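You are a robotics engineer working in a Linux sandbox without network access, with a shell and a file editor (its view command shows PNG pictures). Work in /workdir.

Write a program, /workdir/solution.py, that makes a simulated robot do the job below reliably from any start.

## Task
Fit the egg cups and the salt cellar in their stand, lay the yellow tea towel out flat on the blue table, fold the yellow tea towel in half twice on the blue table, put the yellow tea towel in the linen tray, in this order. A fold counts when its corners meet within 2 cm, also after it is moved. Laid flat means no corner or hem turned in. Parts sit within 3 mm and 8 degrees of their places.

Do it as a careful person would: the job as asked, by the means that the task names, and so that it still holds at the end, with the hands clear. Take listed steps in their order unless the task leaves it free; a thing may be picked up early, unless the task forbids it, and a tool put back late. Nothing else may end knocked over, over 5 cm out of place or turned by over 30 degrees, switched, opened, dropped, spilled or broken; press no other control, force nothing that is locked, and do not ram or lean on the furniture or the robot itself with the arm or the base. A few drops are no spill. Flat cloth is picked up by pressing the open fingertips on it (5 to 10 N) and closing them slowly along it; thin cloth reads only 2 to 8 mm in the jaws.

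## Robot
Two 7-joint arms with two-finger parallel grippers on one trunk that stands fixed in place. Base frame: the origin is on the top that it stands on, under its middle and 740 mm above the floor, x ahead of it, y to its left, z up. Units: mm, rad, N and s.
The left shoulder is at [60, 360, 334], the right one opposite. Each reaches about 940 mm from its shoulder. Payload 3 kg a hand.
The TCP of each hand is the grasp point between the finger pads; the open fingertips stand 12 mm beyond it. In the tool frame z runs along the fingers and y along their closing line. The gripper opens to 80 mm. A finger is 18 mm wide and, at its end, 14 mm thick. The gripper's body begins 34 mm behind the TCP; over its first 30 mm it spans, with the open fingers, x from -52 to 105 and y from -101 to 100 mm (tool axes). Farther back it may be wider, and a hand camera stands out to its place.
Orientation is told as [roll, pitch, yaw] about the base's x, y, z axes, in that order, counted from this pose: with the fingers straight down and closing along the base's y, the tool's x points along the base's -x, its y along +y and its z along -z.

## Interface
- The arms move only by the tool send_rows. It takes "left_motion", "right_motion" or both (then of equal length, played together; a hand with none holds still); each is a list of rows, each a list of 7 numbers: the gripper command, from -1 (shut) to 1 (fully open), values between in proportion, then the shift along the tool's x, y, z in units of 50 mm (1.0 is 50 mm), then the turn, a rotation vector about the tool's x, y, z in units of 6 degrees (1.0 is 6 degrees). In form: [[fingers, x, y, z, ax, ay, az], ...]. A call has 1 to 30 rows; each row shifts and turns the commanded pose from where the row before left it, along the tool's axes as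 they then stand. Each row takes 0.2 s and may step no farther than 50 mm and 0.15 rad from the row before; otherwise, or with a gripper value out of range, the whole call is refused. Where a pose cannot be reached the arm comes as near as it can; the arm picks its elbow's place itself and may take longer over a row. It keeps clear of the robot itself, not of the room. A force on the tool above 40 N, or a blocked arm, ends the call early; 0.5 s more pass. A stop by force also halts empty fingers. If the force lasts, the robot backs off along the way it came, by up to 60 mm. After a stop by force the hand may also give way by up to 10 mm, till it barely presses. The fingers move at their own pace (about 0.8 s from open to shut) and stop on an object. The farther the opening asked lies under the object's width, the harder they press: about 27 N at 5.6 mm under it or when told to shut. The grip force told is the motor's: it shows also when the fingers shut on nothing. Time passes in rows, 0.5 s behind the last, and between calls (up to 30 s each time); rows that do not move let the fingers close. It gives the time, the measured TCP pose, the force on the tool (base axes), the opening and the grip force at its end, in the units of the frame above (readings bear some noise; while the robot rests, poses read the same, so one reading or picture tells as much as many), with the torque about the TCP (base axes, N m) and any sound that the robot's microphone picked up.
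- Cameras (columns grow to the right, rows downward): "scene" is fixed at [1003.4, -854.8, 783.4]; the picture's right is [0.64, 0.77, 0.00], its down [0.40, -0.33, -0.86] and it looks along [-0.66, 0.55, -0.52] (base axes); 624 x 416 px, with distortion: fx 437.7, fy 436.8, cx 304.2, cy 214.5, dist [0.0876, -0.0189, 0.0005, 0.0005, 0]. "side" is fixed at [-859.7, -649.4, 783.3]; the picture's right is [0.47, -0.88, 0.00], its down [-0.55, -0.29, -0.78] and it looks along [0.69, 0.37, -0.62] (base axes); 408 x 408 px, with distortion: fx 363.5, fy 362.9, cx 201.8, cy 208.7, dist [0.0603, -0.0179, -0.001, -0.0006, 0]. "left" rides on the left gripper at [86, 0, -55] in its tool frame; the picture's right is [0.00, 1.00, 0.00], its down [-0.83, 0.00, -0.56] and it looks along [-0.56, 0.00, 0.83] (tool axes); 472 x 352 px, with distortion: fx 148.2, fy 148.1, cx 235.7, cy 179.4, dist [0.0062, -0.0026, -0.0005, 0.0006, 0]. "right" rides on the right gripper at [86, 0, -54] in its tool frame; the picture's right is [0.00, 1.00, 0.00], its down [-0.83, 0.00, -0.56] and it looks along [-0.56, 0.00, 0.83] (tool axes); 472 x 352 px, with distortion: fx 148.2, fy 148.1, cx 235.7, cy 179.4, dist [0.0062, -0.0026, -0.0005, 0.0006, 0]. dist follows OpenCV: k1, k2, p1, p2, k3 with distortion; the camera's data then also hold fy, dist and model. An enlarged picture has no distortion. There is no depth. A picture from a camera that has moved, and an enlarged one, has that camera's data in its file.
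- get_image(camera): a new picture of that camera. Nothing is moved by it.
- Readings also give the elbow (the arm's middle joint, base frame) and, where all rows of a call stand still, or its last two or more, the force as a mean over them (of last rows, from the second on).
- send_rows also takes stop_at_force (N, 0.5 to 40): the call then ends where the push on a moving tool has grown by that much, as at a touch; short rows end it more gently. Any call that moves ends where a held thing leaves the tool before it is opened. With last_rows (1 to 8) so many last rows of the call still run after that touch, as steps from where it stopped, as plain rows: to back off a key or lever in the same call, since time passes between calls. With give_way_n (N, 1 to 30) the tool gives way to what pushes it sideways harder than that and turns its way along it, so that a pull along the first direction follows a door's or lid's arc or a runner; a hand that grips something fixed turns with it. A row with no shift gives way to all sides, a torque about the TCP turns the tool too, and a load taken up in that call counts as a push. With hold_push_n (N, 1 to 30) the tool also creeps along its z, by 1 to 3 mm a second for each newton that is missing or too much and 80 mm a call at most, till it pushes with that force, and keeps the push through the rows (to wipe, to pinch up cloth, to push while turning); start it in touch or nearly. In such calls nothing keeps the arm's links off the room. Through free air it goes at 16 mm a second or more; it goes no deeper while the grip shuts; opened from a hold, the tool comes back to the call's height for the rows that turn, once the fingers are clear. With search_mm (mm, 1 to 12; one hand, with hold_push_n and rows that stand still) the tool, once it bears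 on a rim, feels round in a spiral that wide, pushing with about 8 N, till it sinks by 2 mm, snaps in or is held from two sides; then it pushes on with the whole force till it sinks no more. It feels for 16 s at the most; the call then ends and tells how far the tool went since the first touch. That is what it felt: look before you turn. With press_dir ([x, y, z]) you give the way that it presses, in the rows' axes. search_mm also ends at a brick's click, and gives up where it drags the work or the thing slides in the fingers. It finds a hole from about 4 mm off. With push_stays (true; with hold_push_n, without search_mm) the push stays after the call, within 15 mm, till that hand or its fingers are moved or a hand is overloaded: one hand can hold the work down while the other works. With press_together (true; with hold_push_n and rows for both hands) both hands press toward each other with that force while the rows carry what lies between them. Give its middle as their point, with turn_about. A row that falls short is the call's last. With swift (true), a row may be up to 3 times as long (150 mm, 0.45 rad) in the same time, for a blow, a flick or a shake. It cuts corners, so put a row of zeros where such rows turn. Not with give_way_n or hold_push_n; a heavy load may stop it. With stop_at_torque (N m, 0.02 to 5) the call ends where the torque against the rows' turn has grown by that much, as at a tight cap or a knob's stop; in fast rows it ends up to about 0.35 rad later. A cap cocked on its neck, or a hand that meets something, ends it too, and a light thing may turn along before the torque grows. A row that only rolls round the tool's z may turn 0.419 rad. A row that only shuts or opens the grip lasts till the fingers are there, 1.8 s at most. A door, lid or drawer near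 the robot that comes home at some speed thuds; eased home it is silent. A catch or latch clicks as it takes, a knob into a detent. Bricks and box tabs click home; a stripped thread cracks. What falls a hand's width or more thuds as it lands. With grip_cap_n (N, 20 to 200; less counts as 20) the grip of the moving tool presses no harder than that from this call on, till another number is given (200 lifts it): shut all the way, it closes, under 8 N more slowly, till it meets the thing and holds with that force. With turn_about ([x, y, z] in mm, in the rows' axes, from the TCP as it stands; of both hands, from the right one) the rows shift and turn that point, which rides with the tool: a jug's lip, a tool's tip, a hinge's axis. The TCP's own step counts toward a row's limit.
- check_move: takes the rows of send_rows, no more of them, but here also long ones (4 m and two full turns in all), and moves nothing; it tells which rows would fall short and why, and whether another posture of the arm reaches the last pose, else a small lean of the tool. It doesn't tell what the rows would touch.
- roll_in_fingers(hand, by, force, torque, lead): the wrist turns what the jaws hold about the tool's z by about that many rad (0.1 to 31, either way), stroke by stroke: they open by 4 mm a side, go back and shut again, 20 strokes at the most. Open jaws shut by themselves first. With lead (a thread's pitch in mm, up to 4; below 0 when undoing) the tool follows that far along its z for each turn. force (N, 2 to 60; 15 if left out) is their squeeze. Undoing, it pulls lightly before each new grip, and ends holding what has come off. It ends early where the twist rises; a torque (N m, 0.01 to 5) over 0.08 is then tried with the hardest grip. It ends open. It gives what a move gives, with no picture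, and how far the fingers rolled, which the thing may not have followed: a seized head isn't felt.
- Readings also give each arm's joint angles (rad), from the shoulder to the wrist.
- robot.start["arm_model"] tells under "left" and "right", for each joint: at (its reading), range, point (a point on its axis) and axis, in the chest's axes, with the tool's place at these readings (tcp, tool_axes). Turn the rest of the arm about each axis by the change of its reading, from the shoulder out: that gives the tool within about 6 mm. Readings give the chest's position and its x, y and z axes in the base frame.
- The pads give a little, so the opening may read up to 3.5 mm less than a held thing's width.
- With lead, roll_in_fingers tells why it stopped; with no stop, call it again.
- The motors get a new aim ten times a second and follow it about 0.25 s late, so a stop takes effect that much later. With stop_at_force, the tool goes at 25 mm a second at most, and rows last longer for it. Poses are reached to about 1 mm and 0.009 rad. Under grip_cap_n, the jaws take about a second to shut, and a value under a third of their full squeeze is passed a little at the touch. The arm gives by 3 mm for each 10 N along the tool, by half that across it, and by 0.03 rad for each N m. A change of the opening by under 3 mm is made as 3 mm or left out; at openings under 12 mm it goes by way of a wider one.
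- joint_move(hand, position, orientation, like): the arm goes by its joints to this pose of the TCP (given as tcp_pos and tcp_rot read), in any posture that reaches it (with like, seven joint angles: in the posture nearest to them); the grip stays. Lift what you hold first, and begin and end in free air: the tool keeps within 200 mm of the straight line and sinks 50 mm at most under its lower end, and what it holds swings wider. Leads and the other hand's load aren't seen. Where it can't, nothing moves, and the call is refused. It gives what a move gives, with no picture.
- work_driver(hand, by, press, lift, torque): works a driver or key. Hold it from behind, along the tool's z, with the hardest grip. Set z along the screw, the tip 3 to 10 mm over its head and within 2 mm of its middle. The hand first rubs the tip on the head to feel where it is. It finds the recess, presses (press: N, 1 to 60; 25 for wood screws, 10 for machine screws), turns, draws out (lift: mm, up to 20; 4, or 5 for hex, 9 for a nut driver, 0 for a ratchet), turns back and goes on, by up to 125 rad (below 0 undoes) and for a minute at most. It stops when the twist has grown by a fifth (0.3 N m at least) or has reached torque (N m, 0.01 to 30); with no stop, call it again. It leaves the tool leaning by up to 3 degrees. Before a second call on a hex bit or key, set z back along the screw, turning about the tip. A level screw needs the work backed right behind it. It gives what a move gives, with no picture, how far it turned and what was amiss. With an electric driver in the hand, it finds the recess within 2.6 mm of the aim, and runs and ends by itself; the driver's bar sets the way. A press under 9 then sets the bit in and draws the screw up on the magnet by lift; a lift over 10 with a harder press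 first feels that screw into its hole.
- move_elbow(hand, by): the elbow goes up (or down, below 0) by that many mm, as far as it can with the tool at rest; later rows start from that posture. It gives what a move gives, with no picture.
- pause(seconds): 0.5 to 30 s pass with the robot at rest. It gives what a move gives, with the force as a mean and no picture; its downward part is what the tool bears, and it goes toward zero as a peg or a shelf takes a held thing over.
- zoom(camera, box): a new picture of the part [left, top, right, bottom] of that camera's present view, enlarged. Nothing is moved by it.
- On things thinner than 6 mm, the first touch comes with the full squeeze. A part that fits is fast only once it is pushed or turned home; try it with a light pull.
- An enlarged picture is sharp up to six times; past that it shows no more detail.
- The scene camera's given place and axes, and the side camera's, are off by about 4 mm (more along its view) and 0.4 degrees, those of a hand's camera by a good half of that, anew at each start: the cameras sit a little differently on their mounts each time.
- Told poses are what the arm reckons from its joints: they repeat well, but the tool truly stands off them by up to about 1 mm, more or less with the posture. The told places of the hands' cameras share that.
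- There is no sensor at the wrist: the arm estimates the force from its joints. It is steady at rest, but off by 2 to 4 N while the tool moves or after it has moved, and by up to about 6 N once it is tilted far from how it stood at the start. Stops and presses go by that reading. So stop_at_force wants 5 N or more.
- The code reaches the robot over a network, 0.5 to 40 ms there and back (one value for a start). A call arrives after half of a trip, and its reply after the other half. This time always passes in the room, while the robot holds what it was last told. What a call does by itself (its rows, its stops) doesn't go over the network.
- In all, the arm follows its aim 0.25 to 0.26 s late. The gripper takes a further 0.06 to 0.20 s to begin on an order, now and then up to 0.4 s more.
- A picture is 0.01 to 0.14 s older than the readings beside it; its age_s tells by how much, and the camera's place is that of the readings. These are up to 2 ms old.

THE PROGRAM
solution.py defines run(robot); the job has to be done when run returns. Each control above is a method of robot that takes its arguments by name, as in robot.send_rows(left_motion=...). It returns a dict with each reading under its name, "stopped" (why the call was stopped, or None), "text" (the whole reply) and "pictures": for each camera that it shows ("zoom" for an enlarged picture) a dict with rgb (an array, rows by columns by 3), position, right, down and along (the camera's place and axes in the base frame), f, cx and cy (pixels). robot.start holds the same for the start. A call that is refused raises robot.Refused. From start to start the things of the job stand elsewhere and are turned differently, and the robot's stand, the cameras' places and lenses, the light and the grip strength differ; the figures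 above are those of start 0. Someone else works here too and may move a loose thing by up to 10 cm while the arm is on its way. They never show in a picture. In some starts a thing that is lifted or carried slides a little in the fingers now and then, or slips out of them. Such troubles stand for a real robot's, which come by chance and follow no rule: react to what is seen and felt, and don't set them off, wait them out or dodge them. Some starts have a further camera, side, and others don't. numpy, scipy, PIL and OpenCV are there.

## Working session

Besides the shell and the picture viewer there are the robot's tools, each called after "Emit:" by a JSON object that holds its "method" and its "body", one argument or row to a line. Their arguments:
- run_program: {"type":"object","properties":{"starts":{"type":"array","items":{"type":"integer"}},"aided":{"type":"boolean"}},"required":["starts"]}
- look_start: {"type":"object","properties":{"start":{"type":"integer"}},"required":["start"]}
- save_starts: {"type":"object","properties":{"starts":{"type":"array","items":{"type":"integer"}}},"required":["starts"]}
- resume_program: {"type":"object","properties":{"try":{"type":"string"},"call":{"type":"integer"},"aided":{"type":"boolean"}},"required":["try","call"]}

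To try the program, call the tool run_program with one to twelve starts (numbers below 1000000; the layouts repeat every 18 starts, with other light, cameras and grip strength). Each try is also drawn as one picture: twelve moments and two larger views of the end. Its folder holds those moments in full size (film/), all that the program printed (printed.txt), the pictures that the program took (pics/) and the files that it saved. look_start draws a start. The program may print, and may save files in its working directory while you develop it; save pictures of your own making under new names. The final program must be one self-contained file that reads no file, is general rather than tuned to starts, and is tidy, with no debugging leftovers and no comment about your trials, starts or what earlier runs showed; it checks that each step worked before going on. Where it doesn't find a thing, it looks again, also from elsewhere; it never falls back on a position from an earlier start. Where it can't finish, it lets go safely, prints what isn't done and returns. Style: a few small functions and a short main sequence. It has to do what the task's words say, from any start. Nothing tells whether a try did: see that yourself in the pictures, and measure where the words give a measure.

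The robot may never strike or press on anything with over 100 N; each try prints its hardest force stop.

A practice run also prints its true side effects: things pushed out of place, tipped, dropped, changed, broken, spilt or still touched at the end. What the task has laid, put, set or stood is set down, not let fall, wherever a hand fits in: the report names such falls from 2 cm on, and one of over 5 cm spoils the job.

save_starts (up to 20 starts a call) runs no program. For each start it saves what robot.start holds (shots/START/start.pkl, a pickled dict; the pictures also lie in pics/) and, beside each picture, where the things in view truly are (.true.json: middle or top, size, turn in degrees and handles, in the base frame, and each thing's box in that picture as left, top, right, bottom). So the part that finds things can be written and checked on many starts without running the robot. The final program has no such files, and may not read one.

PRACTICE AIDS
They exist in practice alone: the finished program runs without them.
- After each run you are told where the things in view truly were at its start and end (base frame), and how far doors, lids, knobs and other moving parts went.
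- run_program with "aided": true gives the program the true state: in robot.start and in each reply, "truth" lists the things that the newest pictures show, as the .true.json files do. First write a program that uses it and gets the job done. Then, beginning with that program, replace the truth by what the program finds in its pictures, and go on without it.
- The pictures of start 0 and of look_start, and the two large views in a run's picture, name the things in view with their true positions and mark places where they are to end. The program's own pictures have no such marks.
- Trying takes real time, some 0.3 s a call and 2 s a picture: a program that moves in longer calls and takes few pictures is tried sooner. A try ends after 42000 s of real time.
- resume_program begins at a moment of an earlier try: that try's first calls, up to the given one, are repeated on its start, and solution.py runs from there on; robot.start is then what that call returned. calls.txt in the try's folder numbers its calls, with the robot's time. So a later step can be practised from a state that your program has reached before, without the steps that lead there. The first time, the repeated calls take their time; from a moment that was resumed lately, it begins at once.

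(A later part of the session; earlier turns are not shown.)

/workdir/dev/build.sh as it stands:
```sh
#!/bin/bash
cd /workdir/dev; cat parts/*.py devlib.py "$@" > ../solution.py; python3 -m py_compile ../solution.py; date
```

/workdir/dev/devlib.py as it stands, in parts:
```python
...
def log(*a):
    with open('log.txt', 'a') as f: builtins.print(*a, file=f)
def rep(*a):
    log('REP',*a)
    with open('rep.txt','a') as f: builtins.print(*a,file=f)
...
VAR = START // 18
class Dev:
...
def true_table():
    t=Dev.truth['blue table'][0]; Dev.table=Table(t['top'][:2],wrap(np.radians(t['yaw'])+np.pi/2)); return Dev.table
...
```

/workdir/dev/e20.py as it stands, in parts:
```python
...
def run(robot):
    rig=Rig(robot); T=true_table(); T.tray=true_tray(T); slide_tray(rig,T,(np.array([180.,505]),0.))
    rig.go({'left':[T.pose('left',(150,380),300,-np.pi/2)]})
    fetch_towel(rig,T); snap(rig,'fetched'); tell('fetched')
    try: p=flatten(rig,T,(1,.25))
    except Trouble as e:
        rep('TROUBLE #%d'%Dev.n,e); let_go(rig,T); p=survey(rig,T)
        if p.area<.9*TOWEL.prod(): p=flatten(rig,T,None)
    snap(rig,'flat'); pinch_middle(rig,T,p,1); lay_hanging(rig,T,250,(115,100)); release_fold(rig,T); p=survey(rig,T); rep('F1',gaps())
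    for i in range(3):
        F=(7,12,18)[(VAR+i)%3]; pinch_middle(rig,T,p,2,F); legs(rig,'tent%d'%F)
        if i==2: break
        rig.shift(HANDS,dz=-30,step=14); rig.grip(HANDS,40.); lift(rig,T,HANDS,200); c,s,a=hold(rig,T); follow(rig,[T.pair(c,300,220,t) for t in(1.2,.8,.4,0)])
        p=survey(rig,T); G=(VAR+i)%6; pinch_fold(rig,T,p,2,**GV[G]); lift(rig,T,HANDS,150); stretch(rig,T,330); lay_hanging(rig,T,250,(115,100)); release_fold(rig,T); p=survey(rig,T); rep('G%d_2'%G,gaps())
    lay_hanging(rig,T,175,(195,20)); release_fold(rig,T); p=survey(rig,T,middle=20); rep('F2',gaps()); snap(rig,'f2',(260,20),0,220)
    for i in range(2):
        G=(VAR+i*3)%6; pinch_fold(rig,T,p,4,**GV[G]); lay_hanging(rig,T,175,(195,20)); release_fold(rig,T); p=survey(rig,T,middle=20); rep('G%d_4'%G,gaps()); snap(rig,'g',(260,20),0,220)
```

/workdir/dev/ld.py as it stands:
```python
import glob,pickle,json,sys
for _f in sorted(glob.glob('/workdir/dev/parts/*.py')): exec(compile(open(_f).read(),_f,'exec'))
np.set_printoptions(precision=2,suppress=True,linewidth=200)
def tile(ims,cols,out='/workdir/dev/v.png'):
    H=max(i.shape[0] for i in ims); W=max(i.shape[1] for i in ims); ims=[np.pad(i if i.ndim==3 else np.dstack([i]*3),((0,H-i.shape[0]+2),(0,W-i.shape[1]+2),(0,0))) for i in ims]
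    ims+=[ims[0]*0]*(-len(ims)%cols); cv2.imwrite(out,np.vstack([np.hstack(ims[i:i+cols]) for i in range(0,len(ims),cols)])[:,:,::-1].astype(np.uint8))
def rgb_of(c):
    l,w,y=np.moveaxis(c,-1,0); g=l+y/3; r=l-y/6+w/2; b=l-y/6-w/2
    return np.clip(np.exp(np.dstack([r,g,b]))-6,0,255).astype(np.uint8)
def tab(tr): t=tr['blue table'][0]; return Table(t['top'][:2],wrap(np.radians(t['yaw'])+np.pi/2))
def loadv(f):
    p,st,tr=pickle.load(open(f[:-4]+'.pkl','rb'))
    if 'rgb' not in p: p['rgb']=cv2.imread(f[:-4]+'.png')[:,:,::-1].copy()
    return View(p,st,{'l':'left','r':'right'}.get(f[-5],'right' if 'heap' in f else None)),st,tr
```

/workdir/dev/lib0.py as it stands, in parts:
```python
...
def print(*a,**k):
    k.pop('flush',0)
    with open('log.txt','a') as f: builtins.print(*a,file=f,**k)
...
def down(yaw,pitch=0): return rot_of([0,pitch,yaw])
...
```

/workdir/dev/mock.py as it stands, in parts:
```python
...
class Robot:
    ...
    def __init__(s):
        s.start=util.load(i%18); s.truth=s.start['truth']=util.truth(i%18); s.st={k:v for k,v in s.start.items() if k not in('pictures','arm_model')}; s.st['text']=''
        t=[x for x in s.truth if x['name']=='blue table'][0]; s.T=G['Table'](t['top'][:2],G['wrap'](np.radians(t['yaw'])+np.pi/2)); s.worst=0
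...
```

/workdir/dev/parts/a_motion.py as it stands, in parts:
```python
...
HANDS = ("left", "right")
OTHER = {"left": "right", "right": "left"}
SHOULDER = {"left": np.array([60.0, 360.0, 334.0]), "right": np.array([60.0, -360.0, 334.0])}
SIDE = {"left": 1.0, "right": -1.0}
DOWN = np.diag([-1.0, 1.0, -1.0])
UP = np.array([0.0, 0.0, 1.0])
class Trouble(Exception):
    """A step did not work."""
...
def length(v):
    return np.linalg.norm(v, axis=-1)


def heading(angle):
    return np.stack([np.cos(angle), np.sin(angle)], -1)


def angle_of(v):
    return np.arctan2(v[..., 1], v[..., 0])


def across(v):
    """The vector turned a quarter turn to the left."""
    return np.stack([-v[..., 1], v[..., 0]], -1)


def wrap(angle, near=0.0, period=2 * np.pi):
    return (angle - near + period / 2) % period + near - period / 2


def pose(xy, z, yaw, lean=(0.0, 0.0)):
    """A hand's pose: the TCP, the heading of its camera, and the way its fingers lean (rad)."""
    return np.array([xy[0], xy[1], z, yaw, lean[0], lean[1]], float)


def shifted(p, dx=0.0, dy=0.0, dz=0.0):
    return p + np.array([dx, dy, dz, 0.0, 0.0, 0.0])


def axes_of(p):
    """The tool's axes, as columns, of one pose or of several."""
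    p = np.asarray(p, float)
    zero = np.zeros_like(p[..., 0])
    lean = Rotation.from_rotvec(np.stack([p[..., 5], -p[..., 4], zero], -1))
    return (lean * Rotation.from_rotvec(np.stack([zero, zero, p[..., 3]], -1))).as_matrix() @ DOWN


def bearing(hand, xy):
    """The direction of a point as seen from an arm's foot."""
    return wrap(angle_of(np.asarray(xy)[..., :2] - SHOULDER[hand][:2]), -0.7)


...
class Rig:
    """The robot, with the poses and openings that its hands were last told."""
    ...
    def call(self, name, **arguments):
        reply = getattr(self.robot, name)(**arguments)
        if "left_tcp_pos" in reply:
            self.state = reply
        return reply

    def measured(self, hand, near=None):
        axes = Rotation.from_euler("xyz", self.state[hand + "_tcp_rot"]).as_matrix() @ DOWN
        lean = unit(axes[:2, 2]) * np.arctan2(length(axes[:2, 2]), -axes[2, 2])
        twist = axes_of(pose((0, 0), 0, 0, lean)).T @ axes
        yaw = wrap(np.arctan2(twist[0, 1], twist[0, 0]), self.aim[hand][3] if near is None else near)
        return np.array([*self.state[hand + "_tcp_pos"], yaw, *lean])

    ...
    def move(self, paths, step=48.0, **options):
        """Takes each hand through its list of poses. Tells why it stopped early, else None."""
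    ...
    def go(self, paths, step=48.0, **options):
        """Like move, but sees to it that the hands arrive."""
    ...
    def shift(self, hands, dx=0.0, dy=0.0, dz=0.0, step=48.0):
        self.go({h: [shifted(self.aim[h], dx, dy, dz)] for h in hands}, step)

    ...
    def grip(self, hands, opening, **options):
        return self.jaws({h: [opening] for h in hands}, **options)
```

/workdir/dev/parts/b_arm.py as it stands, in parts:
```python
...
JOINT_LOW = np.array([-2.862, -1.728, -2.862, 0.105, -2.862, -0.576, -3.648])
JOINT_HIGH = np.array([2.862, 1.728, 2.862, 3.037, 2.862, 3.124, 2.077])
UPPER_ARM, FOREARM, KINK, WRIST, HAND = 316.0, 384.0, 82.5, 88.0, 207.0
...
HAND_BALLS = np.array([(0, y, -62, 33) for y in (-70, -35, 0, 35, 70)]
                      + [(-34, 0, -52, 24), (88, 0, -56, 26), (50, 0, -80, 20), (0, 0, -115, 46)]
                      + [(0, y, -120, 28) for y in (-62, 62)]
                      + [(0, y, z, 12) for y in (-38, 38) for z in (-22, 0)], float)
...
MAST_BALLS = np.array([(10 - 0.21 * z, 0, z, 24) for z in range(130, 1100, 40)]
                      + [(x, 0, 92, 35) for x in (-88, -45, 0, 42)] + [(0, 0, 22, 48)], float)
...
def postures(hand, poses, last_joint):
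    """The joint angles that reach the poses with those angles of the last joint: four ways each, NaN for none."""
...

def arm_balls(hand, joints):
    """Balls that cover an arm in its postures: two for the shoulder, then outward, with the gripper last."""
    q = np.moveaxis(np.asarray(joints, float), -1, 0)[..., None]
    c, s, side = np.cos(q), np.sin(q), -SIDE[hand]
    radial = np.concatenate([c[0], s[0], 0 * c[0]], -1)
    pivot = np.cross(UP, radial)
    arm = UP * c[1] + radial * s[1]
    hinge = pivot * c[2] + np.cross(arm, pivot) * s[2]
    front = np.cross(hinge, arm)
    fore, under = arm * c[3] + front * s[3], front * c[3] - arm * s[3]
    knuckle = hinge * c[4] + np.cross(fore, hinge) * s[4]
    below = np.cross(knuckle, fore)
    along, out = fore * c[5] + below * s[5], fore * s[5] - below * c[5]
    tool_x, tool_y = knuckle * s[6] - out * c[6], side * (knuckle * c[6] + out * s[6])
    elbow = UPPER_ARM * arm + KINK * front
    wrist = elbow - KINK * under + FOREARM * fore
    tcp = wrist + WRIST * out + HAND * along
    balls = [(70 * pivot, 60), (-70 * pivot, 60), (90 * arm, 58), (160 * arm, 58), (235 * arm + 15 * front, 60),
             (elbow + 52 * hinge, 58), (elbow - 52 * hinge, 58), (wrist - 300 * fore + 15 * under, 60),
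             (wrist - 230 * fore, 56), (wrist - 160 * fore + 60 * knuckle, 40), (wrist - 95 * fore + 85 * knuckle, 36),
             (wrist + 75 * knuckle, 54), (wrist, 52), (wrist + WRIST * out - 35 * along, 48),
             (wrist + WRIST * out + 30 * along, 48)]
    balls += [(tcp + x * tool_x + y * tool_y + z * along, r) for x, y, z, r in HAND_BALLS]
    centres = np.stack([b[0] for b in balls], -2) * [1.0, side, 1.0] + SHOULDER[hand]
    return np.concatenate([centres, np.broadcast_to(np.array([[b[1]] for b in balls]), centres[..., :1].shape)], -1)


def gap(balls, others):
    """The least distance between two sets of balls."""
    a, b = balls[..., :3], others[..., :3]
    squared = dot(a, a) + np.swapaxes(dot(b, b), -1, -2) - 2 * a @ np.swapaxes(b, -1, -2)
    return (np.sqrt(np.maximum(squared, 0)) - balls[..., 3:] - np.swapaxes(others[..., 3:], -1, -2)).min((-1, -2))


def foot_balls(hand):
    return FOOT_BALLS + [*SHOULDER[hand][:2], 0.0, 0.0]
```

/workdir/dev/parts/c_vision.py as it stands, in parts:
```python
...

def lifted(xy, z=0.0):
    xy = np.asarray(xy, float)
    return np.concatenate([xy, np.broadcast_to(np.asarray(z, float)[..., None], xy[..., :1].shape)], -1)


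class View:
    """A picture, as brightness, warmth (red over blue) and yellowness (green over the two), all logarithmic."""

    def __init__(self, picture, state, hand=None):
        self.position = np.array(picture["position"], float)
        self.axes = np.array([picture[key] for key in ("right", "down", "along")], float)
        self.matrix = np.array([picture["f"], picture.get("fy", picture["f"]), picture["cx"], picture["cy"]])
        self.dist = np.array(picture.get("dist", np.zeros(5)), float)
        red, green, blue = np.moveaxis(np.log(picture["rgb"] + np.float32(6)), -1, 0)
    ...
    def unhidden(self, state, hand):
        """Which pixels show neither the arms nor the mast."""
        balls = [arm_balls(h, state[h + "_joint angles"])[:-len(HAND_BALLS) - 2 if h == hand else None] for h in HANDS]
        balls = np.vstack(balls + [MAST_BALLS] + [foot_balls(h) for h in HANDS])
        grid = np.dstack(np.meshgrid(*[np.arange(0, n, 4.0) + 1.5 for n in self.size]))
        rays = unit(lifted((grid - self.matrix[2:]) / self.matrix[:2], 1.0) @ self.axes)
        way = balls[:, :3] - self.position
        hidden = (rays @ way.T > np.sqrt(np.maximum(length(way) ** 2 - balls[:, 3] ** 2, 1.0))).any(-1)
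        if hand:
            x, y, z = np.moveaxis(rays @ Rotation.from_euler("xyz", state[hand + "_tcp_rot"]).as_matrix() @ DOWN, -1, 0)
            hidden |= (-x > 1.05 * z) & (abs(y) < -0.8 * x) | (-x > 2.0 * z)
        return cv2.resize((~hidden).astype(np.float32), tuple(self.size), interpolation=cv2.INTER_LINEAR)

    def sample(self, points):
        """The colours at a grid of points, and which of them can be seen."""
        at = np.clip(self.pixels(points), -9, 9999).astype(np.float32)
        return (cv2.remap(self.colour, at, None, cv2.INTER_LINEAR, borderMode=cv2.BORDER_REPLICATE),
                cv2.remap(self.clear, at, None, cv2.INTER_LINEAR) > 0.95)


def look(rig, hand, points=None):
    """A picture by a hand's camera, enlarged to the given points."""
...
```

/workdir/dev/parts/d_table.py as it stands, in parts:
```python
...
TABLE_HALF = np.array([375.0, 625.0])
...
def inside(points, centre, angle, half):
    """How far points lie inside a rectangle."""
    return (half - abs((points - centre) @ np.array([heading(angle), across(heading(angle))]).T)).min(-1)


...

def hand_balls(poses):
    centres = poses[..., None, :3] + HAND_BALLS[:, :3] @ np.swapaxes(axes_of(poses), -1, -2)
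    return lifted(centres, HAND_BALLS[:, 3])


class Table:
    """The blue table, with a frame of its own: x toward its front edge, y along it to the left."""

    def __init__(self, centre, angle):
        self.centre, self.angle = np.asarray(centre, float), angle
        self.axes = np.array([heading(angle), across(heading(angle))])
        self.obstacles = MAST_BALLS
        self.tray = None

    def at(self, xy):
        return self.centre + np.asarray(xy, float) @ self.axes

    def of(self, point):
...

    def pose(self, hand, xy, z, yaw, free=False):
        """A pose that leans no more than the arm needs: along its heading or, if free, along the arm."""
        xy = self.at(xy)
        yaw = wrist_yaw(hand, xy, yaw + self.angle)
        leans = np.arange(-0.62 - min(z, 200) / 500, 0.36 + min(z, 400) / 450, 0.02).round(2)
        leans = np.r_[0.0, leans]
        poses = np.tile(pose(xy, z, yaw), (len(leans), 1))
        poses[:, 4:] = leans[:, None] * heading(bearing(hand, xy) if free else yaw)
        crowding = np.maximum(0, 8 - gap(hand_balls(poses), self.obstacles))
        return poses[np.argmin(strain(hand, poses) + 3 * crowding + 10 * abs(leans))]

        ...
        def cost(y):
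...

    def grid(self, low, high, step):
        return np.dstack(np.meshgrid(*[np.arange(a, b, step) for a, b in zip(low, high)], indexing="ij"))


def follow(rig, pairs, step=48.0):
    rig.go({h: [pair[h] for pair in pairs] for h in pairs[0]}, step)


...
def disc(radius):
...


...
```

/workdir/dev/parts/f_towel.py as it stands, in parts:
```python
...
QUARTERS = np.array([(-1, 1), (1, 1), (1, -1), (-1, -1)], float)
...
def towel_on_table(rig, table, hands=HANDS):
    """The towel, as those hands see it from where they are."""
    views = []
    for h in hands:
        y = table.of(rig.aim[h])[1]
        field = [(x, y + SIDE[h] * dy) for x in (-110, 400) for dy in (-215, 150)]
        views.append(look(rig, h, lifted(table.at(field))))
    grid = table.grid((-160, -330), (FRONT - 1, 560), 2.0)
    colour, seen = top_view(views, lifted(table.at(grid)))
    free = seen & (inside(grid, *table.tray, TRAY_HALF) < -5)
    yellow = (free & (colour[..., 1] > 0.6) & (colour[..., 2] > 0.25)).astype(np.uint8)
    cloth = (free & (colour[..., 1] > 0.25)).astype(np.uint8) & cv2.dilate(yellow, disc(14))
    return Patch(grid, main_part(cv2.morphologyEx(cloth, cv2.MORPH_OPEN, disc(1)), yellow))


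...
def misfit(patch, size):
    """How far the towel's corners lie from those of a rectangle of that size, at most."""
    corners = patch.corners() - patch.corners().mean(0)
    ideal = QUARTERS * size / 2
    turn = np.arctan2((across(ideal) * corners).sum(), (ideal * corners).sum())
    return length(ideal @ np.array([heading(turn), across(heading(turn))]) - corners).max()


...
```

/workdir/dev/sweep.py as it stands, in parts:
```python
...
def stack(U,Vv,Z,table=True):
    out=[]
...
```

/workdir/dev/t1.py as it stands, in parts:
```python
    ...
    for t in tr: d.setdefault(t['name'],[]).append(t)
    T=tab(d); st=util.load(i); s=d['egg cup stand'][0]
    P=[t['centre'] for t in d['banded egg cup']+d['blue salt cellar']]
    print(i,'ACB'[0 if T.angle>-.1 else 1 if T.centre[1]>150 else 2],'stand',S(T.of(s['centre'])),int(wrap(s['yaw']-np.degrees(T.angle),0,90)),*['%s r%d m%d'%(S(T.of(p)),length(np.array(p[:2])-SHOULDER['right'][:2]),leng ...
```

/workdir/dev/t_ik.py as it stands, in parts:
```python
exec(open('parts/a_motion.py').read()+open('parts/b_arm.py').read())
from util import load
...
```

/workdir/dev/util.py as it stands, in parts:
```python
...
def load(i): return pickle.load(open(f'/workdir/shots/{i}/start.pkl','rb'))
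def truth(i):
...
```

```bash
cd /workdir/dev; cat > t2.py <<'E'
exec(open('ld.py').read()); import util,time
def square_grid(low, high, step):
    return np.dstack(np.meshgrid(*[np.arange(a, b, step) for a, b in zip(low, high)], indexing="ij"))
def outline(half, step):
    """Points round a rectangle, and its outward normals there."""
    points, normals = [], []
    for normal in np.array([(1, 0), (0, 1), (-1, 0), (0, -1)], float):
        reach = abs(across(normal)) @ half
        for t in np.arange(step / 2 - reach, reach, step):
            points.append(normal * half + across(normal) * t); normals.append(normal)
    return np.array(points), np.array(normals)
def turned(v, angle):
    return v @ np.array([heading(angle), across(heading(angle))])
def edge_score(views, centre, angle, half, z, width, points, normals):
    total=0
    for view in views:
        probes = centre + turned(points[:, None] + normals[:, None] * width * np.array([-1.5,-1,-.5,.5,1,1.5])[:, None], angle)
        colour, seen = view.sample(lifted(probes, z))
        rise = colour[:, 3:, 1].mean(1) - colour[:, :3, 1].mean(1)
        total += (seen.all(1) * np.tanh(rise / .5)).sum()
    return total
def find_table(views):
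    grid = square_grid((-1300,-1300),(1300,1300),20.)
    slope = 0
    for view in views:
        colour, seen = view.sample(lifted(grid))
        seen = cv2.erode(seen.astype(np.uint8), disc(1))
        w = cv2.GaussianBlur(colour[...,1],(0,0),.8)
        g = np.dstack(np.gradient(w))
        slope = slope + seen[...,None]*g/(length(g)[...,None]+.1)
    points, normals = outline(TABLE_HALF, 20.)
    best=(-1,)
    for angle in np.radians(np.arange(-90,90,2.)):
        cells = np.round(turned(points,angle)/20).astype(int)+38
        kernel=np.zeros((77,77,2),np.float32); kernel[cells[:,0],cells[:,1]]=turned(normals,angle)
        score=sum(cv2.filter2D(slope[...,k].astype(np.float32),-1,kernel[...,k],borderType=cv2.BORDER_CONSTANT) for k in range(2))
        for h in HANDS: score[inside(SHOULDER[h][:2],grid,angle,TABLE_HALF)<30]=-9
        k=np.unravel_index(score.argmax(),score.shape)
        if score[k]>best[0]: best=(score[k],grid[k],angle)
    _,c,a=best
    for width in (20.,10.):
        r=optimize.minimize(lambda v:-edge_score(views,v[:2],v[2]/600,TABLE_HALF,0.,width,points,normals),np.r_[c,a*600],method='Nelder-Mead',options=dict(initial_simplex=np.r_[c,a*600]+np.r_[np.zeros((1,3)),np.eye(3)*width],xatol=.5,fatol=.05))
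        c,a=r.x[:2],r.x[2]/600
    return best,c,a,-r.fun
for i in range(18):
    tr=util.truth(i); d={}
    for t in tr: d.setdefault(t['name'],[]).append(t)
    T=tab(d); st=util.load(i); out=[]
    for use in(('scene','left','right','side'),('scene','left','right'),('left','right')):
        t=time.time(); views=[View(p,st,c if c in HANDS else None) for c,p in st['pictures'].items() if c in use]
        b,c,a,f=find_table(views); out.append('%s %.0f %.1f | %s %.1f s%.0f'%(T.of(b[1]).round(),b[0],np.degrees(b[2]-T.angle),T.of(c).round(),np.degrees(a-T.angle),f))
    print(i,*out,'%.1fs'%(time.time()-t),sep='   ')
E
python3 t2.py
```

```text
0   [17. -3.] 170 1.0 | [14. -5.] -0.1 s165   [17. -3.] 128 1.0 | [15.  1.] 0.1 s135   [17. -3.] 71 1.0 | [10. -1.] 0.1 s87   0.5s
1   [ -4. -11.] 172 1.0 | [  4. -15.] -0.5 s177   [11.  4.] 132 1.0 | [ 7. -8.] 0.0 s148   [11.  4.] 64 1.0 | [10. -4.] 0.5 s81   0.5s
2   [10.  0.] 210 0.0 | [ 5. -6.] 0.4 s237   [-10.   0.] 132 0.0 | [ 0. -8.] 0.4 s154   [-10.   0.] 60 0.0 | [  2. -11.] -0.1 s73   0.4s
3   [11.  4.] 186 1.0 | [11. -8.] 0.5 s180   [11.  4.] 131 1.0 | [ 10. -11.] 0.7 s128   [11.  4.] 74 1.0 | [ 5. -7.] 0.2 s89   0.4s
4   [10.  0.] 260 0.0 | [ 0. -1.] -0.1 s208   [10.  0.] 179 0.0 | [ 7. -0.] 0.2 s157   [10.  0.] 82 0.0 | [ 4. -2.] 0.2 s97   0.5s
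5   [ 3. 11.] 166 1.0 | [5. 1.] 0.0 s193   [17. -3.] 92 -1.0 | [11. -2.] -0.4 s107   [17. -3.] 63 1.0 | [13.  6.] 0.0 s73   0.5s
6   [10.  0.] 233 0.0 | [  4. -10.] 0.1 s210   [-10. -20.] 151 0.0 | [  3. -10.] 0.1 s161   [ 10. -20.] 80 0.0 | [-0. -2.] 0.0 s96   0.5s
7   [ 3. 11.] 175 1.0 | [ 7. -2.] 0.3 s199   [ 3. 11.] 104 1.0 | [ 5. -1.] -0.0 s119   [ 3. 11.] 65 1.0 | [7. 1.] 0.1 s82   0.5s
8   [10.  0.] 235 0.0 | [ 7. -6.] 0.2 s237   [ 10. -20.] 150 0.0 | [  7. -10.] 0.1 s158   [10.  0.] 76 0.0 | [ 4. -4.] -0.1 s90   0.4s
9   [  11. -279.] 150 1.0 | [  10. -288.] 0.2 s147   [  11. -279.] 90 1.0 | [   4. -278.] -0.6 s89   [  25. -293.] 56 3.0 | [  15. -289.] 0.7 s68   0.4s
10   [11.  4.] 207 -1.0 | [14. -4.] 0.1 s202   [11.  4.] 127 -1.0 | [8. 3.] -0.0 s135   [11.  4.] 66 1.0 | [11.  7.] 0.2 s74   0.4s
11   [10.  0.] 265 0.0 | [10. -6.] 0.5 s248   [10.  0.] 171 0.0 | [ 7. -3.] 0.4 s196   [-10.   0.] 66 0.0 | [ 5. -5.] 0.5 s78   0.4s
12   [11.  4.] 185 1.0 | [ 9. -4.] 0.1 s194   [11.  4.] 127 1.0 | [ 9. -7.] 0.1 s135   [11.  4.] 58 1.0 | [10.  8.] 0.3 s68   0.4s
13   [ 10. -20.] 231 0.0 | [  4. -14.] 0.2 s246   [ 10. -20.] 153 0.0 | [  7. -13.] -0.1 s168   [ 10. -20.] 56 0.0 | [  6. -12.] -0.0 s66   0.4s
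14   [ -4. -11.] 205 -1.0 | [ 3. -3.] -0.1 s248   [11.  4.] 135 1.0 | [ 4. -7.] -0.1 s158   [ 11. -25.] 64 1.0 | [ 9. -7.] 0.0 s77   0.4s
15   [  3. -17.] 164 1.0 | [  9. -10.] -0.1 s179   [  3. -17.] 107 1.0 | [ 5. -9.] -0.7 s116   [17. -3.] 64 1.0 | [12. -2.] -0.1 s83   0.4s
16   [-10.   0.] 201 0.0 | [ 1. -4.] 0.1 s226   [-10.   0.] 126 0.0 | [ 3. -5.] -0.3 s145   [10.  0.] 49 2.0 | [ 7. -6.] 0.5 s61   0.4s
17   [-10.   0.] 235 0.0 | [ 7. -4.] -0.4 s207   [-10.   0.] 151 0.0 | [-0. -6.] 0.1 s145   [ 10. -20.] 78 0.0 | [ 3. -9.] 0.2 s94   0.4s
```

```bash
cd /workdir/dev; sed -i 's|slope = slope + seen\[...,None\]\*g/(length(g)\[...,None\]+.1)|seen=seen*np.clip(1.5-5*cv2.erode(colour[...,1],disc(2)),0,1); slope = slope + seen[...,None]*g/(length(g)[...,None]+.1)|' t2.py; python3 t2.py | cut -c1-150; cat > t3.py <<'E'
exec(open('ld.py').read()); import util
ims=[]
for i in (9,2):
    st=util.load(i); d={}
    for t in util.truth(i): d.setdefault(t['name'],[]).append(t)
    T=tab(d); g=T.grid((-500,-1000),(600,800),5.)
    for c,p in st['pictures'].items():
        col,seen=View(p,st,c if c in HANDS else None).sample(lifted(T.at(g))); ims.append(rgb_of(col)*(.3+.7*seen[...,None]))
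tile(ims,4)
E
python3 t3.py
```

```text
0   [17. -3.] 170 1.0 | [14. -5.] -0.1 s165   [17. -3.] 128 1.0 | [15.  1.] 0.1 s135   [17. -3.] 71 1.0 | [10. -1.] 0.1 s87   0.4s
1   [ -4. -11.] 172 1.0 | [  4. -15.] -0.5 s177   [11.  4.] 132 1.0 | [ 7. -8.] 0.0 s148   [11.  4.] 64 1.0 | [10. -4.] 0.5 s81   0.4s
2   [10.  0.] 211 0.0 | [ 5. -6.] 0.4 s237   [-10.   0.] 133 0.0 | [ 0. -8.] 0.4 s154   [-10.   0.] 60 0.0 | [  2. -11.] -0.1 s73   0.5s
3   [11.  4.] 186 1.0 | [11. -8.] 0.5 s180   [11.  4.] 131 1.0 | [ 10. -11.] 0.7 s128   [11.  4.] 74 1.0 | [ 5. -7.] 0.2 s89   0.4s
4   [10.  0.] 260 0.0 | [ 0. -1.] -0.1 s208   [10.  0.] 179 0.0 | [ 7. -0.] 0.2 s157   [10.  0.] 82 0.0 | [ 4. -2.] 0.2 s97   0.4s
5   [ 3. 11.] 166 1.0 | [5. 1.] 0.0 s193   [17. -3.] 92 -1.0 | [11. -2.] -0.4 s107   [17. -3.] 63 1.0 | [13.  6.] 0.0 s73   0.4s
6   [10.  0.] 236 0.0 | [  4. -10.] 0.1 s210   [-10. -20.] 155 0.0 | [  3. -10.] 0.1 s161   [ 10. -20.] 80 0.0 | [-0. -2.] 0.0 s96   0.4s
7   [ 3. 11.] 175 1.0 | [ 7. -2.] 0.3 s199   [ 3. 11.] 104 1.0 | [ 5. -1.] -0.0 s119   [ 3. 11.] 65 1.0 | [7. 1.] 0.1 s82   0.4s
8   [10.  0.] 235 0.0 | [ 7. -6.] 0.2 s237   [ 10. -20.] 150 0.0 | [  7. -10.] 0.1 s158   [10.  0.] 76 0.0 | [ 4. -4.] -0.1 s90   0.4s
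9   [11.  4.] 153 1.0 | [ 9. -1.] 0.5 s161   [  11. -279.] 83 1.0 | [   4. -278.] -0.6 s89   [  25. -293.] 56 3.0 | [  15. -289.] 0.7 s68   0.4s
10   [11.  4.] 207 -1.0 | [14. -4.] 0.1 s202   [11.  4.] 127 -1.0 | [8. 3.] -0.0 s135   [11.  4.] 66 1.0 | [11.  7.] 0.2 s74   0.4s
11   [10.  0.] 265 0.0 | [10. -6.] 0.5 s248   [10.  0.] 171 0.0 | [ 7. -3.] 0.4 s196   [-10.   0.] 66 0.0 | [ 5. -5.] 0.5 s78   0.4s
12   [11.  4.] 185 1.0 | [ 9. -4.] 0.1 s194   [11.  4.] 127 1.0 | [ 9. -7.] 0.1 s135   [11.  4.] 58 1.0 | [10.  8.] 0.3 s68   0.4s
13   [ 10. -20.] 231 0.0 | [  4. -14.] 0.2 s246   [ 10. -20.] 153 0.0 | [  7. -13.] -0.1 s168   [ 10. -20.] 56 0.0 | [  6. -12.] -0.0 s66   0.4s
14   [ -4. -11.] 205 -1.0 | [ 3. -3.] -0.1 s248   [11.  4.] 135 1.0 | [ 4. -7.] -0.1 s158   [ 11. -25.] 64 1.0 | [ 9. -7.] 0.0 s77   0.4s
15   [  3. -17.] 165 1.0 | [  9. -10.] -0.1 s179   [  3. -17.] 107 1.0 | [ 5. -9.] -0.7 s116   [17. -3.] 64 1.0 | [12. -2.] -0.1 s83   0.4s
16   [-10.   0.] 201 0.0 | [ 1. -4.] 0.1 s226   [-10.   0.] 126 0.0 | [ 3. -5.] -0.3 s145   [10.  0.] 49 2.0 | [ 7. -6.] 0.5 s61   0.5s
17   [-10.   0.] 235 0.0 | [ 7. -4.] -0.4 s207   [-10.   0.] 151 0.0 | [-0. -6.] 0.1 s145   [ 10. -20.] 78 0.0 | [ 3. -9.] 0.2 s94   0.4s
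```

View /workdir/dev/v.png

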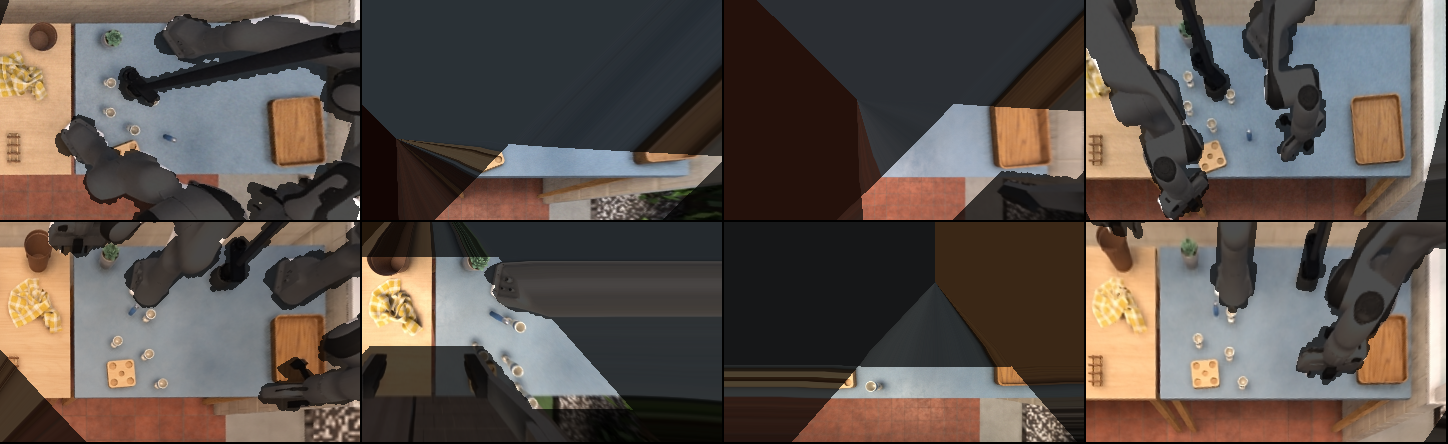

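```bash
cd /workdir/dev; python3 - <<'E'
s=open('parts/b_arm.py').read()
old=s[s.index('def arm_balls'):s.index('def gap(')]
new='''def links(hand, joints):
    """An arm in its postures: the TCP, the tool's axes, and balls that cover it from the shoulder to the wrist."""
    q = np.moveaxis(np.asarray(joints, float), -1, 0)[..., None]
    c, s, mirror = np.cos(q), np.sin(q), np.array([1.0, -SIDE[hand], 1.0])
    radial = np.concatenate([c[0], s[0], 0 * c[0]], -1)
    pivot = np.cross(UP, radial)
    arm = UP * c[1] + radial * s[1]
    hinge = pivot * c[2] + np.cross(arm, pivot) * s[2]
    front = np.cross(hinge, arm)
    fore, under = arm * c[3] + front * s[3], front * c[3] - arm * s[3]
    knuckle = hinge * c[4] + np.cross(fore, hinge) * s[4]
    below = np.cross(knuckle, fore)
    along, out = fore * c[5] + below * s[5], fore * s[5] - below * c[5]
    axes = np.stack([knuckle * s[6] - out * c[6], -SIDE[hand] * (knuckle * c[6] + out * s[6]), along], -1)
    elbow = UPPER_ARM * arm + KINK * front
    wrist = elbow - KINK * under + FOREARM * fore
    flange = wrist + WRIST * out
    centres, radii = zip(
        (70 * pivot, 60), (-70 * pivot, 60), (90 * arm, 58), (160 * arm, 58), (235 * arm + 15 * front, 60),
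        (elbow + 52 * hinge, 58), (elbow - 52 * hinge, 58), (wrist - 300 * fore + 15 * under, 60),
        (wrist - 230 * fore, 56), (wrist - 160 * fore + 60 * knuckle, 40), (wrist - 95 * fore + 85 * knuckle, 36),
        (wrist + 75 * knuckle, 54), (wrist, 52), (flange - 35 * along, 48), (flange + 30 * along, 48))
    return ((flange + HAND * along) * mirror + SHOULDER[hand], axes * mirror[:, None],
            lifted(np.stack(centres, -2) * mirror + SHOULDER[hand], radii))


def hand_balls(tcp, axes):
    return lifted(tcp[..., None, :] + HAND_BALLS[:, :3] @ np.swapaxes(axes, -1, -2), HAND_BALLS[:, 3])


def arm_balls(hand, joints):
    tcp, axes, balls = links(hand, joints)
    return np.concatenate([balls, hand_balls(tcp, axes)], -2)


'''
open('parts/b_arm.py','w').write(s.replace(old,new))
s=open('parts/c_vision.py').read()
old=s[s.index('def lifted'):s.index('class View')]
open('parts/c_vision.py','w').write(s.replace(old,''))
s=open('parts/a_motion.py').read()
s=s.replace('def wrap(',old+'''def turned(v, angle):
    return np.asarray(v, float) @ np.array([heading(angle), across(heading(angle))])


def lattice(low, high, step):
    return np.dstack(np.meshgrid(*[np.arange(a, b, step) for a, b in zip(low, high)], indexing="ij"))


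def wrap(''')
open('parts/a_motion.py','w').write(s)
s=open('parts/d_table.py').read()
old=s[s.index('def hand_balls'):s.index('class Table')]
s=s.replace(old,'').replace('gap(hand_balls(poses), self','gap(hand_balls(poses[:, :3], axes_of(poses)), self')
old=s[s.index('\n    def grid'):s.index('\n\ndef follow')]
s=s.replace(old,'')
s=s.replace("(half - abs((points - centre) @ np.array([heading(angle), across(heading(angle))]).T))","(half - abs(turned(points - centre, -angle)))")
open('parts/d_table.py','w').write(s)
s=open('parts/f_towel.py').read()
s=s.replace('table.grid(','lattice(').replace("ideal @ np.array([heading(turn), across(heading(turn))])","turned(ideal, turn)")
open('parts/f_towel.py','w').write(s)
E
cat > parts/e1_reach.py <<'E'


# ---------------------------------------------------------------- finding ways for an arm

YAWS = np.radians(np.arange(0, 360, 15.0))
NOTHING = np.zeros((0, 4))


def joints_of(rig, hand):
    return np.array(rig.state[hand + "_joint angles"])


def clearance(rig, table, hand, joints, things=NOTHING):
    """How near an arm comes, in these postures, to the robot, to the walls behind the table and to the things."""
    balls = arm_balls(hand, joints)
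    other = OTHER[hand]
    fixed = np.vstack([MAST_BALLS, foot_balls(other), arm_balls(other, joints_of(rig, other)), things])
    walls = ((TABLE_HALF + [110, 45] - table.of(balls) * [-1, 1]).min(-1) - balls[..., 3]).min(-1)
    top = (balls[..., :-4, 2] - balls[..., :-4, 3]).min(-1)
    return np.min([gap(balls[..., 2:, :], fixed), gap(balls[..., 9:, :], foot_balls(hand)), walls, top,
                   gap(balls[..., 11:, :], balls[..., :4, :])], axis=0)


def awkwardness(joints):
    """A cost for postures that are twisted or near the ends of the joints' ranges."""
    room = np.minimum(joints - JOINT_LOW, JOINT_HIGH - joints)
    return 4 * abs(joints[..., 2]) + 2 * abs(joints[..., 4]) + 300 * (np.maximum(0, 0.3 - room) ** 2).sum(-1)


def crowding(clearances):
    return np.maximum(0, 24 - clearances) ** 2 / 12


def best_postures(rig, table, hand, poses, things=NOTHING):
    """For each pose the best posture that reaches it, and its cost."""
    joints = postures(hand, poses, np.linspace(JOINT_LOW[6] + 0.1, JOINT_HIGH[6] - 0.1, 56))
    able = ((joints > JOINT_LOW + 0.05) & (joints < JOINT_HIGH - 0.05)).all(-1) & (abs(joints[..., 2]) < 1.7)
    costs = np.full(able.shape, np.inf)
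    costs[able] = awkwardness(joints[able]) + crowding(clearance(rig, table, hand, joints[able], things))
    best = costs.argmin(-1)
    return joints[np.arange(len(poses)), best], costs.min(-1)


def pitched(xy, z, yaw, pitch):
    return pose(xy, z, yaw, pitch * heading(yaw))
E
cat > t4.py <<'E'
exec(open('ld.py').read()); import util,time
S=lambda a: str(np.round(np.asarray(a,float)).astype(int).tolist()).replace(' ','')
class R: pass
PIT=[0,.2,-.2,.4,-.4,.6,-.6,.8,-.8]
for i in range(18):
    d={}
    for t in util.truth(i): d.setdefault(t['name'],[]).append(t)
    T=tab(d); rig=R(); rig.state=dict(util.load(i)); s=d['egg cup stand'][0]
    for h,xy in(('left',(100,400)),('right',(20,-830))):
        Q,c=best_postures(rig,T,h,np.array([pitched(T.at(xy),380,y,0) for y in YAWS])); rig.state[h+'_joint angles']=Q[c.argmin()]
    P=[np.array(t['centre'][:2]) for t in d['banded egg cup']+d['blue salt cellar']]
    H=[np.array(s['centre'][:2])+turned(q*40,np.radians(s['yaw'])) for q in QUARTERS]+[np.array(s['centre'][:2])]
    t0=time.time(); out=[]
    for grp,L in(('P',P),('H',H)):
      for k,p in enumerate(L):
        th=np.array([(*o,30,24) if j<4 else(*o,54,16) for j,o in enumerate(L) if j!=k and(grp=='P' or j<4)]); txt=''
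        for h in('right','left'):
            poses=np.array([pitched(p,(46 if k<4 else 62)+(5 if grp=='H' else 0),y,pi) for pi in PIT for y in YAWS]); Q,c=best_postures(rig,T,h,poses,th); c2=c+abs(np.repeat(PIT,24))*25; j=c2.argmin()
            txt+=' %s%.1f:%d/%d'%(h[0],PIT[j//24],min(c[j],999),clearance(rig,T,h,Q[j],th)) if np.isfinite(c[j]) else ' %s-'%h[0]
            if c2[j]<22: break
        if c2[j]>12 or h=='left': out.append('%s%d r%d'%(grp,k,length(p-SHOULDER['right'][:2]))+txt)
    print(i,*out,'%.1fs'%(time.time()-t0),sep=' | ')
E
python3 t4.py
```

```text
0 | P3 r162 r0.2:8/38 | H0 r174 r0.2:8/27 | H2 r180 r-0.2:7/27 | H3 r112 r0.2:38/9 l0.2:17/9 | H4 r168 r0.2:12/18 | 1.1s
1 | P2 r348 r-0.8:11/13 l-0.8:10/13 | H0 r107 r0.4:24/13 l0.4:11/13 | H1 r119 r0.4:16/25 l0.4:0/24 | H4 r145 r0.2:17/18 l0.0:2/18 | 1.4s
2 | P2 r139 r0.2:12/27 | P4 r138 r0.2:14/27 | 1.3s
3 | P0 r274 r0.2:7/18 | H1 r154 r0.2:10/25 | H2 r116 r0.4:25/11 l0.2:11/12 | H4 r166 r0.2:14/17 | 1.1s
4 | 1.4s
5 | P1 r163 r0.2:8/49 | H2 r167 r0.2:9/23 | H3 r140 r0.2:13/23 | H4 r187 r0.2:14/15 | 1.0s
6 | 1.3s
7 | P3 r152 r0.2:9/32 | H2 r154 r-0.2:12/19 | H4 r208 r0.0:12/18 | 0.9s
8 | 1.4s
9 | P0 r331 r-0.8:3/21 l-0.8:3/21 | P3 r375 r-0.8:10/13 l-0.8:13/12 | H0 r137 r0.2:18/16 l0.0:1/20 | H4 r192 r0.2:12/16 | 1.2s
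10 | H0 r116 r0.4:15/22 l0.4:0/22 | H3 r115 r0.4:15/20 l0.4:2/20 | H4 r148 r0.2:18/17 l0.0:3/17 | 1.2s
11 | 1.2s
12 | P0 r268 r0.2:17/14 l0.4:6/23 | P3 r431 r0.4:6/16 | H0 r124 r0.2:21/16 l0.2:5/16 | H3 r176 r0.0:14/27 | H4 r179 r0.2:11/18 | 1.2s
13 | 1.3s
14 | H1 r123 r0.2:19/19 l0.2:3/19 | H2 r108 r0.4:21/14 l0.4:7/14 | H4 r148 r0.2:19/16 l0.0:5/16 | 1.1s
15 | P2 r155 r0.2:9/30 | H1 r169 r0.2:8/25 | H2 r116 r0.2:31/12 l0.2:14/12 | H4 r171 r-0.2:13/17 | 0.9s
16 | 1.3s
17 | 1.3s
```

```bash
cd /workdir/dev; python3 - <<'E'
s=open('parts/e1_reach.py').read()
s=s.replace('def clearance(rig, table, hand, joints, things=NOTHING):','def clearance(rig, table, hand, joints, things=NOTHING, floor=0.0):').replace("balls[..., :-4, 3]).min(-1)\n","balls[..., :-4, 3]).min(-1) - floor\n")
s+='''

def step_to(rig, hand, joints, splits=3):
    """Takes an arm to a posture by its joints, in several legs if need be."""
    tcp, axes, _ = links(hand, joints)
    angles = Rotation.from_matrix(axes @ DOWN).as_euler("xyz")
    try:
        why = rig.call("joint_move", hand=hand, position=tcp.tolist(), orientation=angles.tolist(), like=joints.tolist())["stopped"]
    except rig.robot.Refused as refusal:
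        if not splits:
            raise Trouble(str(refusal)) from None
        step_to(rig, hand, (joints_of(rig, hand) + joints) / 2, splits - 1)
        return step_to(rig, hand, joints, splits - 1)
    rig.aim[hand] = rig.measured(hand, bearing(hand, tcp) - 0.785 * SIDE[hand])
    if why:
        raise Trouble(why)


def travel(rig, table, hand, goal):
    """Takes an arm to a posture on a way that keeps clear of everything, with the hand high and pointing down."""
    start = joints_of(rig, hand)
    lowest = min(links(hand, start)[0][2], links(hand, goal)[0][2], 200.0) - 6
    shares = np.linspace(0, 1, 13)[1:, None, None]
    random = np.random.default_rng(0)
    via = (start + goal) / 2
    for spread in (0.7, 0.35, 0.15):
        scatter = random.normal(size=(70, 7)) * [1, 1, 0.6, 1, 0.6, 1, 0.8] * np.linspace(0, spread, 70)[:, None]
        vias = np.clip(via + scatter, JOINT_LOW + 0.08, JOINT_HIGH - 0.08)
        ways = np.concatenate([start + (vias - start) * shares, vias + (goal - vias) * shares])
        tcp, axes, _ = links(hand, ways)
        room = clearance(rig, table, hand, ways, floor=45.0)
        costs = (crowding(room - 12) + np.maximum(0, lowest - tcp[..., 2]) + 60 * np.maximum(0, axes[..., 2, 2] + 0.65)).sum(0)
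        best = np.argmin(costs + 25 * (length(vias - start) + length(goal - vias)))
        via = vias[best]
    if room[:, best].min() < min(3.0, room[[0, -1], best].min()):
        raise Trouble("there is no free way for the arm")
    if length(via - (start + goal) / 2) > 0.05:
        step_to(rig, hand, via)
    step_to(rig, hand, goal)


def hover(rig, table, hand, xy, z, yaw=None):
    """Takes a hand, pointing down, over a point of the table's frame. Tells whether there is room for it."""
    joints, costs = best_postures(rig, table, hand, np.array([pose(table.at(xy), z, y) for y in YAWS]))
    turns = abs(joints[:, 6] - joints_of(rig, hand)[6]) if yaw is None else 8 * abs(wrap(YAWS - yaw - table.angle))
    best = np.argmin(costs + np.nan_to_num(turns))
    if costs[best] < 20:
        travel(rig, table, hand, joints[best])
    return costs[best] < 20
'''
open('parts/e1_reach.py','w').write(s)
E
cat > e22.py <<'E'
PITCHES=np.array([0,.2,-.2,.4,-.4,.6,-.6,.8,-.8])
def backed(p,by): return shifted(p,*(-axes_of(p)[:,2]*by))
def nearest_posture(hand,p,like):
    Q=postures(hand,p,np.linspace(JOINT_LOW[6]+.1,JOINT_HIGH[6]-.1,112)); Q=Q[((Q>JOINT_LOW+.03)&(Q<JOINT_HIGH-.03)).all(1)]
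    return Q[np.argmin(length(Q-like)+.3*abs(Q[:,2]))]
def plan(rig,T,hand,xy,z,things,pitches):
    poses=np.array([pitched(xy,z,y,p) for p in pitches for y in YAWS]); Q,c=best_postures(rig,T,hand,poses,things)
    c=(c+np.nan_to_num(abs(Q[:,6]-joints_of(rig,hand)[6]))).reshape(len(pitches),-1); k=c.argmin(1)+np.arange(len(pitches))*len(YAWS)
    return poses[k],Q[k],c.min(1)
def field(T,xy,r,z=0): return lifted(xy+QUARTERS*r,z)
def park(rig,T,h): hover(rig,T,h,*{'left':((100,400),380,-np.pi/2),'right':((20,-830),330,-2.)}[h])
@guarded
def run(robot):
    rig=Rig(robot); T=true_table(); rng=np.random.default_rng(START)
    Dev.tag='tray'; park(rig,T,'left'); look(rig,'left')
    foot=T.of(SHOULDER['right']); b=angle_of(np.array([100,-200])-foot); Dev.tag='over'
    for d in(1.2,-.9,0):
        ok=hover(rig,T,'right',foot+300*heading(b+d),380,b+d+np.pi); rep('lookout',d,ok)
        if ok: look(rig,'right'); look(rig,'right',lifted(T.at([(-150,-600),(-150,0),(380,0),(380,-600)])))
    s=Dev.truth['egg cup stand'][0]; H=[np.array(s['centre'][:2])+turned(q*40,np.radians(s['yaw'])) for q in QUARTERS]; H.sort(key=lambda p:length(p-SHOULDER['right'][:2])); H.append(np.array(s['centre'][:2]))
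    P=sorted([np.array(t['centre'][:2]) for t in Dev.truth['banded egg cup']],key=lambda p:length(p-H[4]))+[np.array(Dev.truth['blue salt cellar'][0]['centre'][:2])]; rep(len(P)); H=H[5-len(P):]; last='right'
    for k,(p,hole) in enumerate(zip(P,H)):
        cup=k<len(P)-1; z=46 if cup else 62; opts={}
        th=np.array([(*o,30,24) for o in P[k+1:-1]+H[:k]]+[(*P[-1],54,16)]*cup).reshape(-1,4)
        for h in HANDS:
            if h=='left' and (VAR%2==0 or T.angle>-.1): continue
            if h!=last: park(rig,T,last); last=h
            A=plan(rig,T,h,p,z,th,PITCHES); B=plan(rig,T,h,hole,z+5,th,PITCHES); c=A[2]+B[2]+40*abs(PITCHES); j=c.argmin(); break
        (a,qa),(b,qb)=(A[0][j],A[1][j]),(B[0][j],B[1][j]); rep(k,h[0],'pitch',PITCHES[j],S([A[2][j],B[2][j]]),'#%d'%Dev.n)
        try:
            Dev.tag='pick'; rig.grip([h],64 if cup else 50); up=backed(a,85); up[2]=max(up[2],z+80); travel(rig,T,h,nearest_posture(h,up,qa)); a[3]=wrap(a[3],rig.aim[h][3])
            look(rig,h,field(T,p,70,30)); now=min([np.array(t['centre'][:2]) for t in Dev.truth['banded egg cup' if cup else 'blue salt cellar']],key=lambda x:length(x-p))
            if length(now-p)>3: rep('moved',S(now-p)); a[:2]=now
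            rig.go({h:[backed(a,45),a]},step=24); rig.grip([h],0); w=rig.width(h); rig.go({h:[shifted(a,dz=12),up]},step=30)
            Dev.tag='place'; up=shifted(b,dz=85); travel(rig,T,h,nearest_posture(h,up,qb)); b[3]=wrap(b[3],rig.aim[h][3]); look(rig,h,field(T,H[-1],85,16))
            e=heading(rng.uniform(0,7))*(0,1.5,3,4)[(k+START)%4]; b[:2]+=e; b[2]=z+16+3; rig.go({h:[b]},step=24); t=rig.state['t']
            why=rig.move({h:[b]},hold_push_n=8.,search_mm=5.,press_dir=(-UP@axes_of(b)).tolist()); log(rig.state['text'][-600:]); m=rig.aim[h]=rig.measured(h)
            rep(' w',w,'e',e,'->',m[:2]-hole,'z%.1f'%(m[2]-z),'t%.0f'%(rig.state['t']-t),(why or '')[:70])
            rig.grip([h],w+12); rig.go({h:[shifted(m,dz=85)]},step=30); Dev.tag='done'; look(rig,h,field(T,H[-1],85,30))
        except Trouble as e:
            rep('TROUBLE #%d'%Dev.n,e); rig.grip([h],64); rig.shift([h],dz=80)
    rep('end',*[S([*(np.array(t['centre'][:2])-min(H,key=lambda x:length(x-t['centre'][:2]))),t['foot_top_z'][0],t['tilt']]) for t in Dev.truth['banded egg cup']+Dev.truth['blue salt cellar']],'t',rig.state['t'])
E
./build.sh e22.py; sed -i 's/if like is not None: s.st\[hand+._joint angles.\]=like/s.st[hand+"_joint angles"]=like/; s/s.put(hand,np.array(position),R.from_euler(.xyz.,orientation).as_matrix()@G\[.DOWN.\]); return dict(s.st)/s.put(hand,np.array(position),R.from_euler("xyz",orientation).as_matrix()@G["DOWN"]); s.st[hand+"_joint angles"]=like; return dict(s.st)/' mock.py; sed -i "s/s.st\['text'\]=''/s.st['text']=''; s.st['stopped']=None/" mock.py; for i in 1 19 2; do time python3 mock.py $i 16; done 2>&1 | grep -v '^$\|user\|sys'
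```

```text
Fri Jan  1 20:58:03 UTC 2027
EXC #2 Trouble('there is no free way for the arm') ['hover', 'travel']
Traceback (most recent call last):
  File "solution.py", line 935, in run
    try: f(robot)
         ~^^^^^^^
  File "solution.py", line 974, in run
    ok=hover(rig,T,'right',foot+300*heading(b+d),380,b+d+np.pi); rep('lookout',d,ok)
  File "solution.py", line 565, in hover
    travel(rig, table, hand, joints[best])
    ~~~~~~^^^^^^^^^^^^^^^^^^^^^^^^^^^^^^^^
  File "solution.py", line 553, in travel
    raise Trouble("there is no free way for the arm")
Trouble: there is no free way for the arm
REP EXC #2 Trouble('there is no free way for the arm') ['hover', 'travel']
REAL 0
t 0.0
real	0m0.812s
EXC #2 Trouble('there is no free way for the arm') ['hover', 'travel']
Traceback (most recent call last):
  File "solution.py", line 935, in run
    try: f(robot)
         ~^^^^^^^
  File "solution.py", line 974, in run
    ok=hover(rig,T,'right',foot+300*heading(b+d),380,b+d+np.pi); rep('lookout',d,ok)
  File "solution.py", line 565, in hover
    travel(rig, table, hand, joints[best])
    ~~~~~~^^^^^^^^^^^^^^^^^^^^^^^^^^^^^^^^
  File "solution.py", line 553, in travel
    raise Trouble("there is no free way for the arm")
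Trouble: there is no free way for the arm
REP EXC #2 Trouble('there is no free way for the arm') ['hover', 'travel']
REAL 0
t 0.0
real	0m0.697s
lookout 1.2 True
lookout -0.9 True
lookout 0 True
5
0 r pitch 0.0 [7,0] #11
 w 2.5 e [-0.8 2.9] -> [-0.8 2.9] z19.0 t1 
1 r pitch 0.0 [8,1] #26
 w 2.5 e [-2.0 3.5] -> [-2.0 3.5] z19.0 t1 
2 r pitch 0.0 [0,0] #41
 w 2.5 e [0.0 -0.0] -> [0.0 0.0] z19.0 t1 
3 r pitch 0.2 [15,0] #54
EXC #55 ValueError('attempt to get argmin of an empty sequence') ['nearest_posture', 'argmin', '_wrapfunc']
Traceback (most recent call last):
  File "solution.py", line 935, in run
    try: f(robot)
         ~^^^^^^^
  File "solution.py", line 987, in run
    Dev.tag='pick'; rig.grip([h],64 if cup else 50); up=backed(a,85); up[2]=max(up[2],z+80); travel(rig,T,h,nearest_posture(h,up,qa)); a[3]=wrap(a[3],rig.aim[h][3])
                                                                                                            ~~~~~~~~~~~~~~~^^^^^^^^^
  File "solution.py", line 961, in nearest_posture
    return Q[np.argmin(length(Q-like)+.3*abs(Q[:,2]))]
             ~~~~~~~~~^^^^^^^^^^^^^^^^^^^^^^^^^^^^^^^
ValueError: attempt to get argmin of an empty sequence
REP EXC #55 ValueError('attempt to get argmin of an empty sequence') ['nearest_posture', 'argmin', '_wrapfunc']
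REAL 2
t 32.4
real	0m3.263s
```

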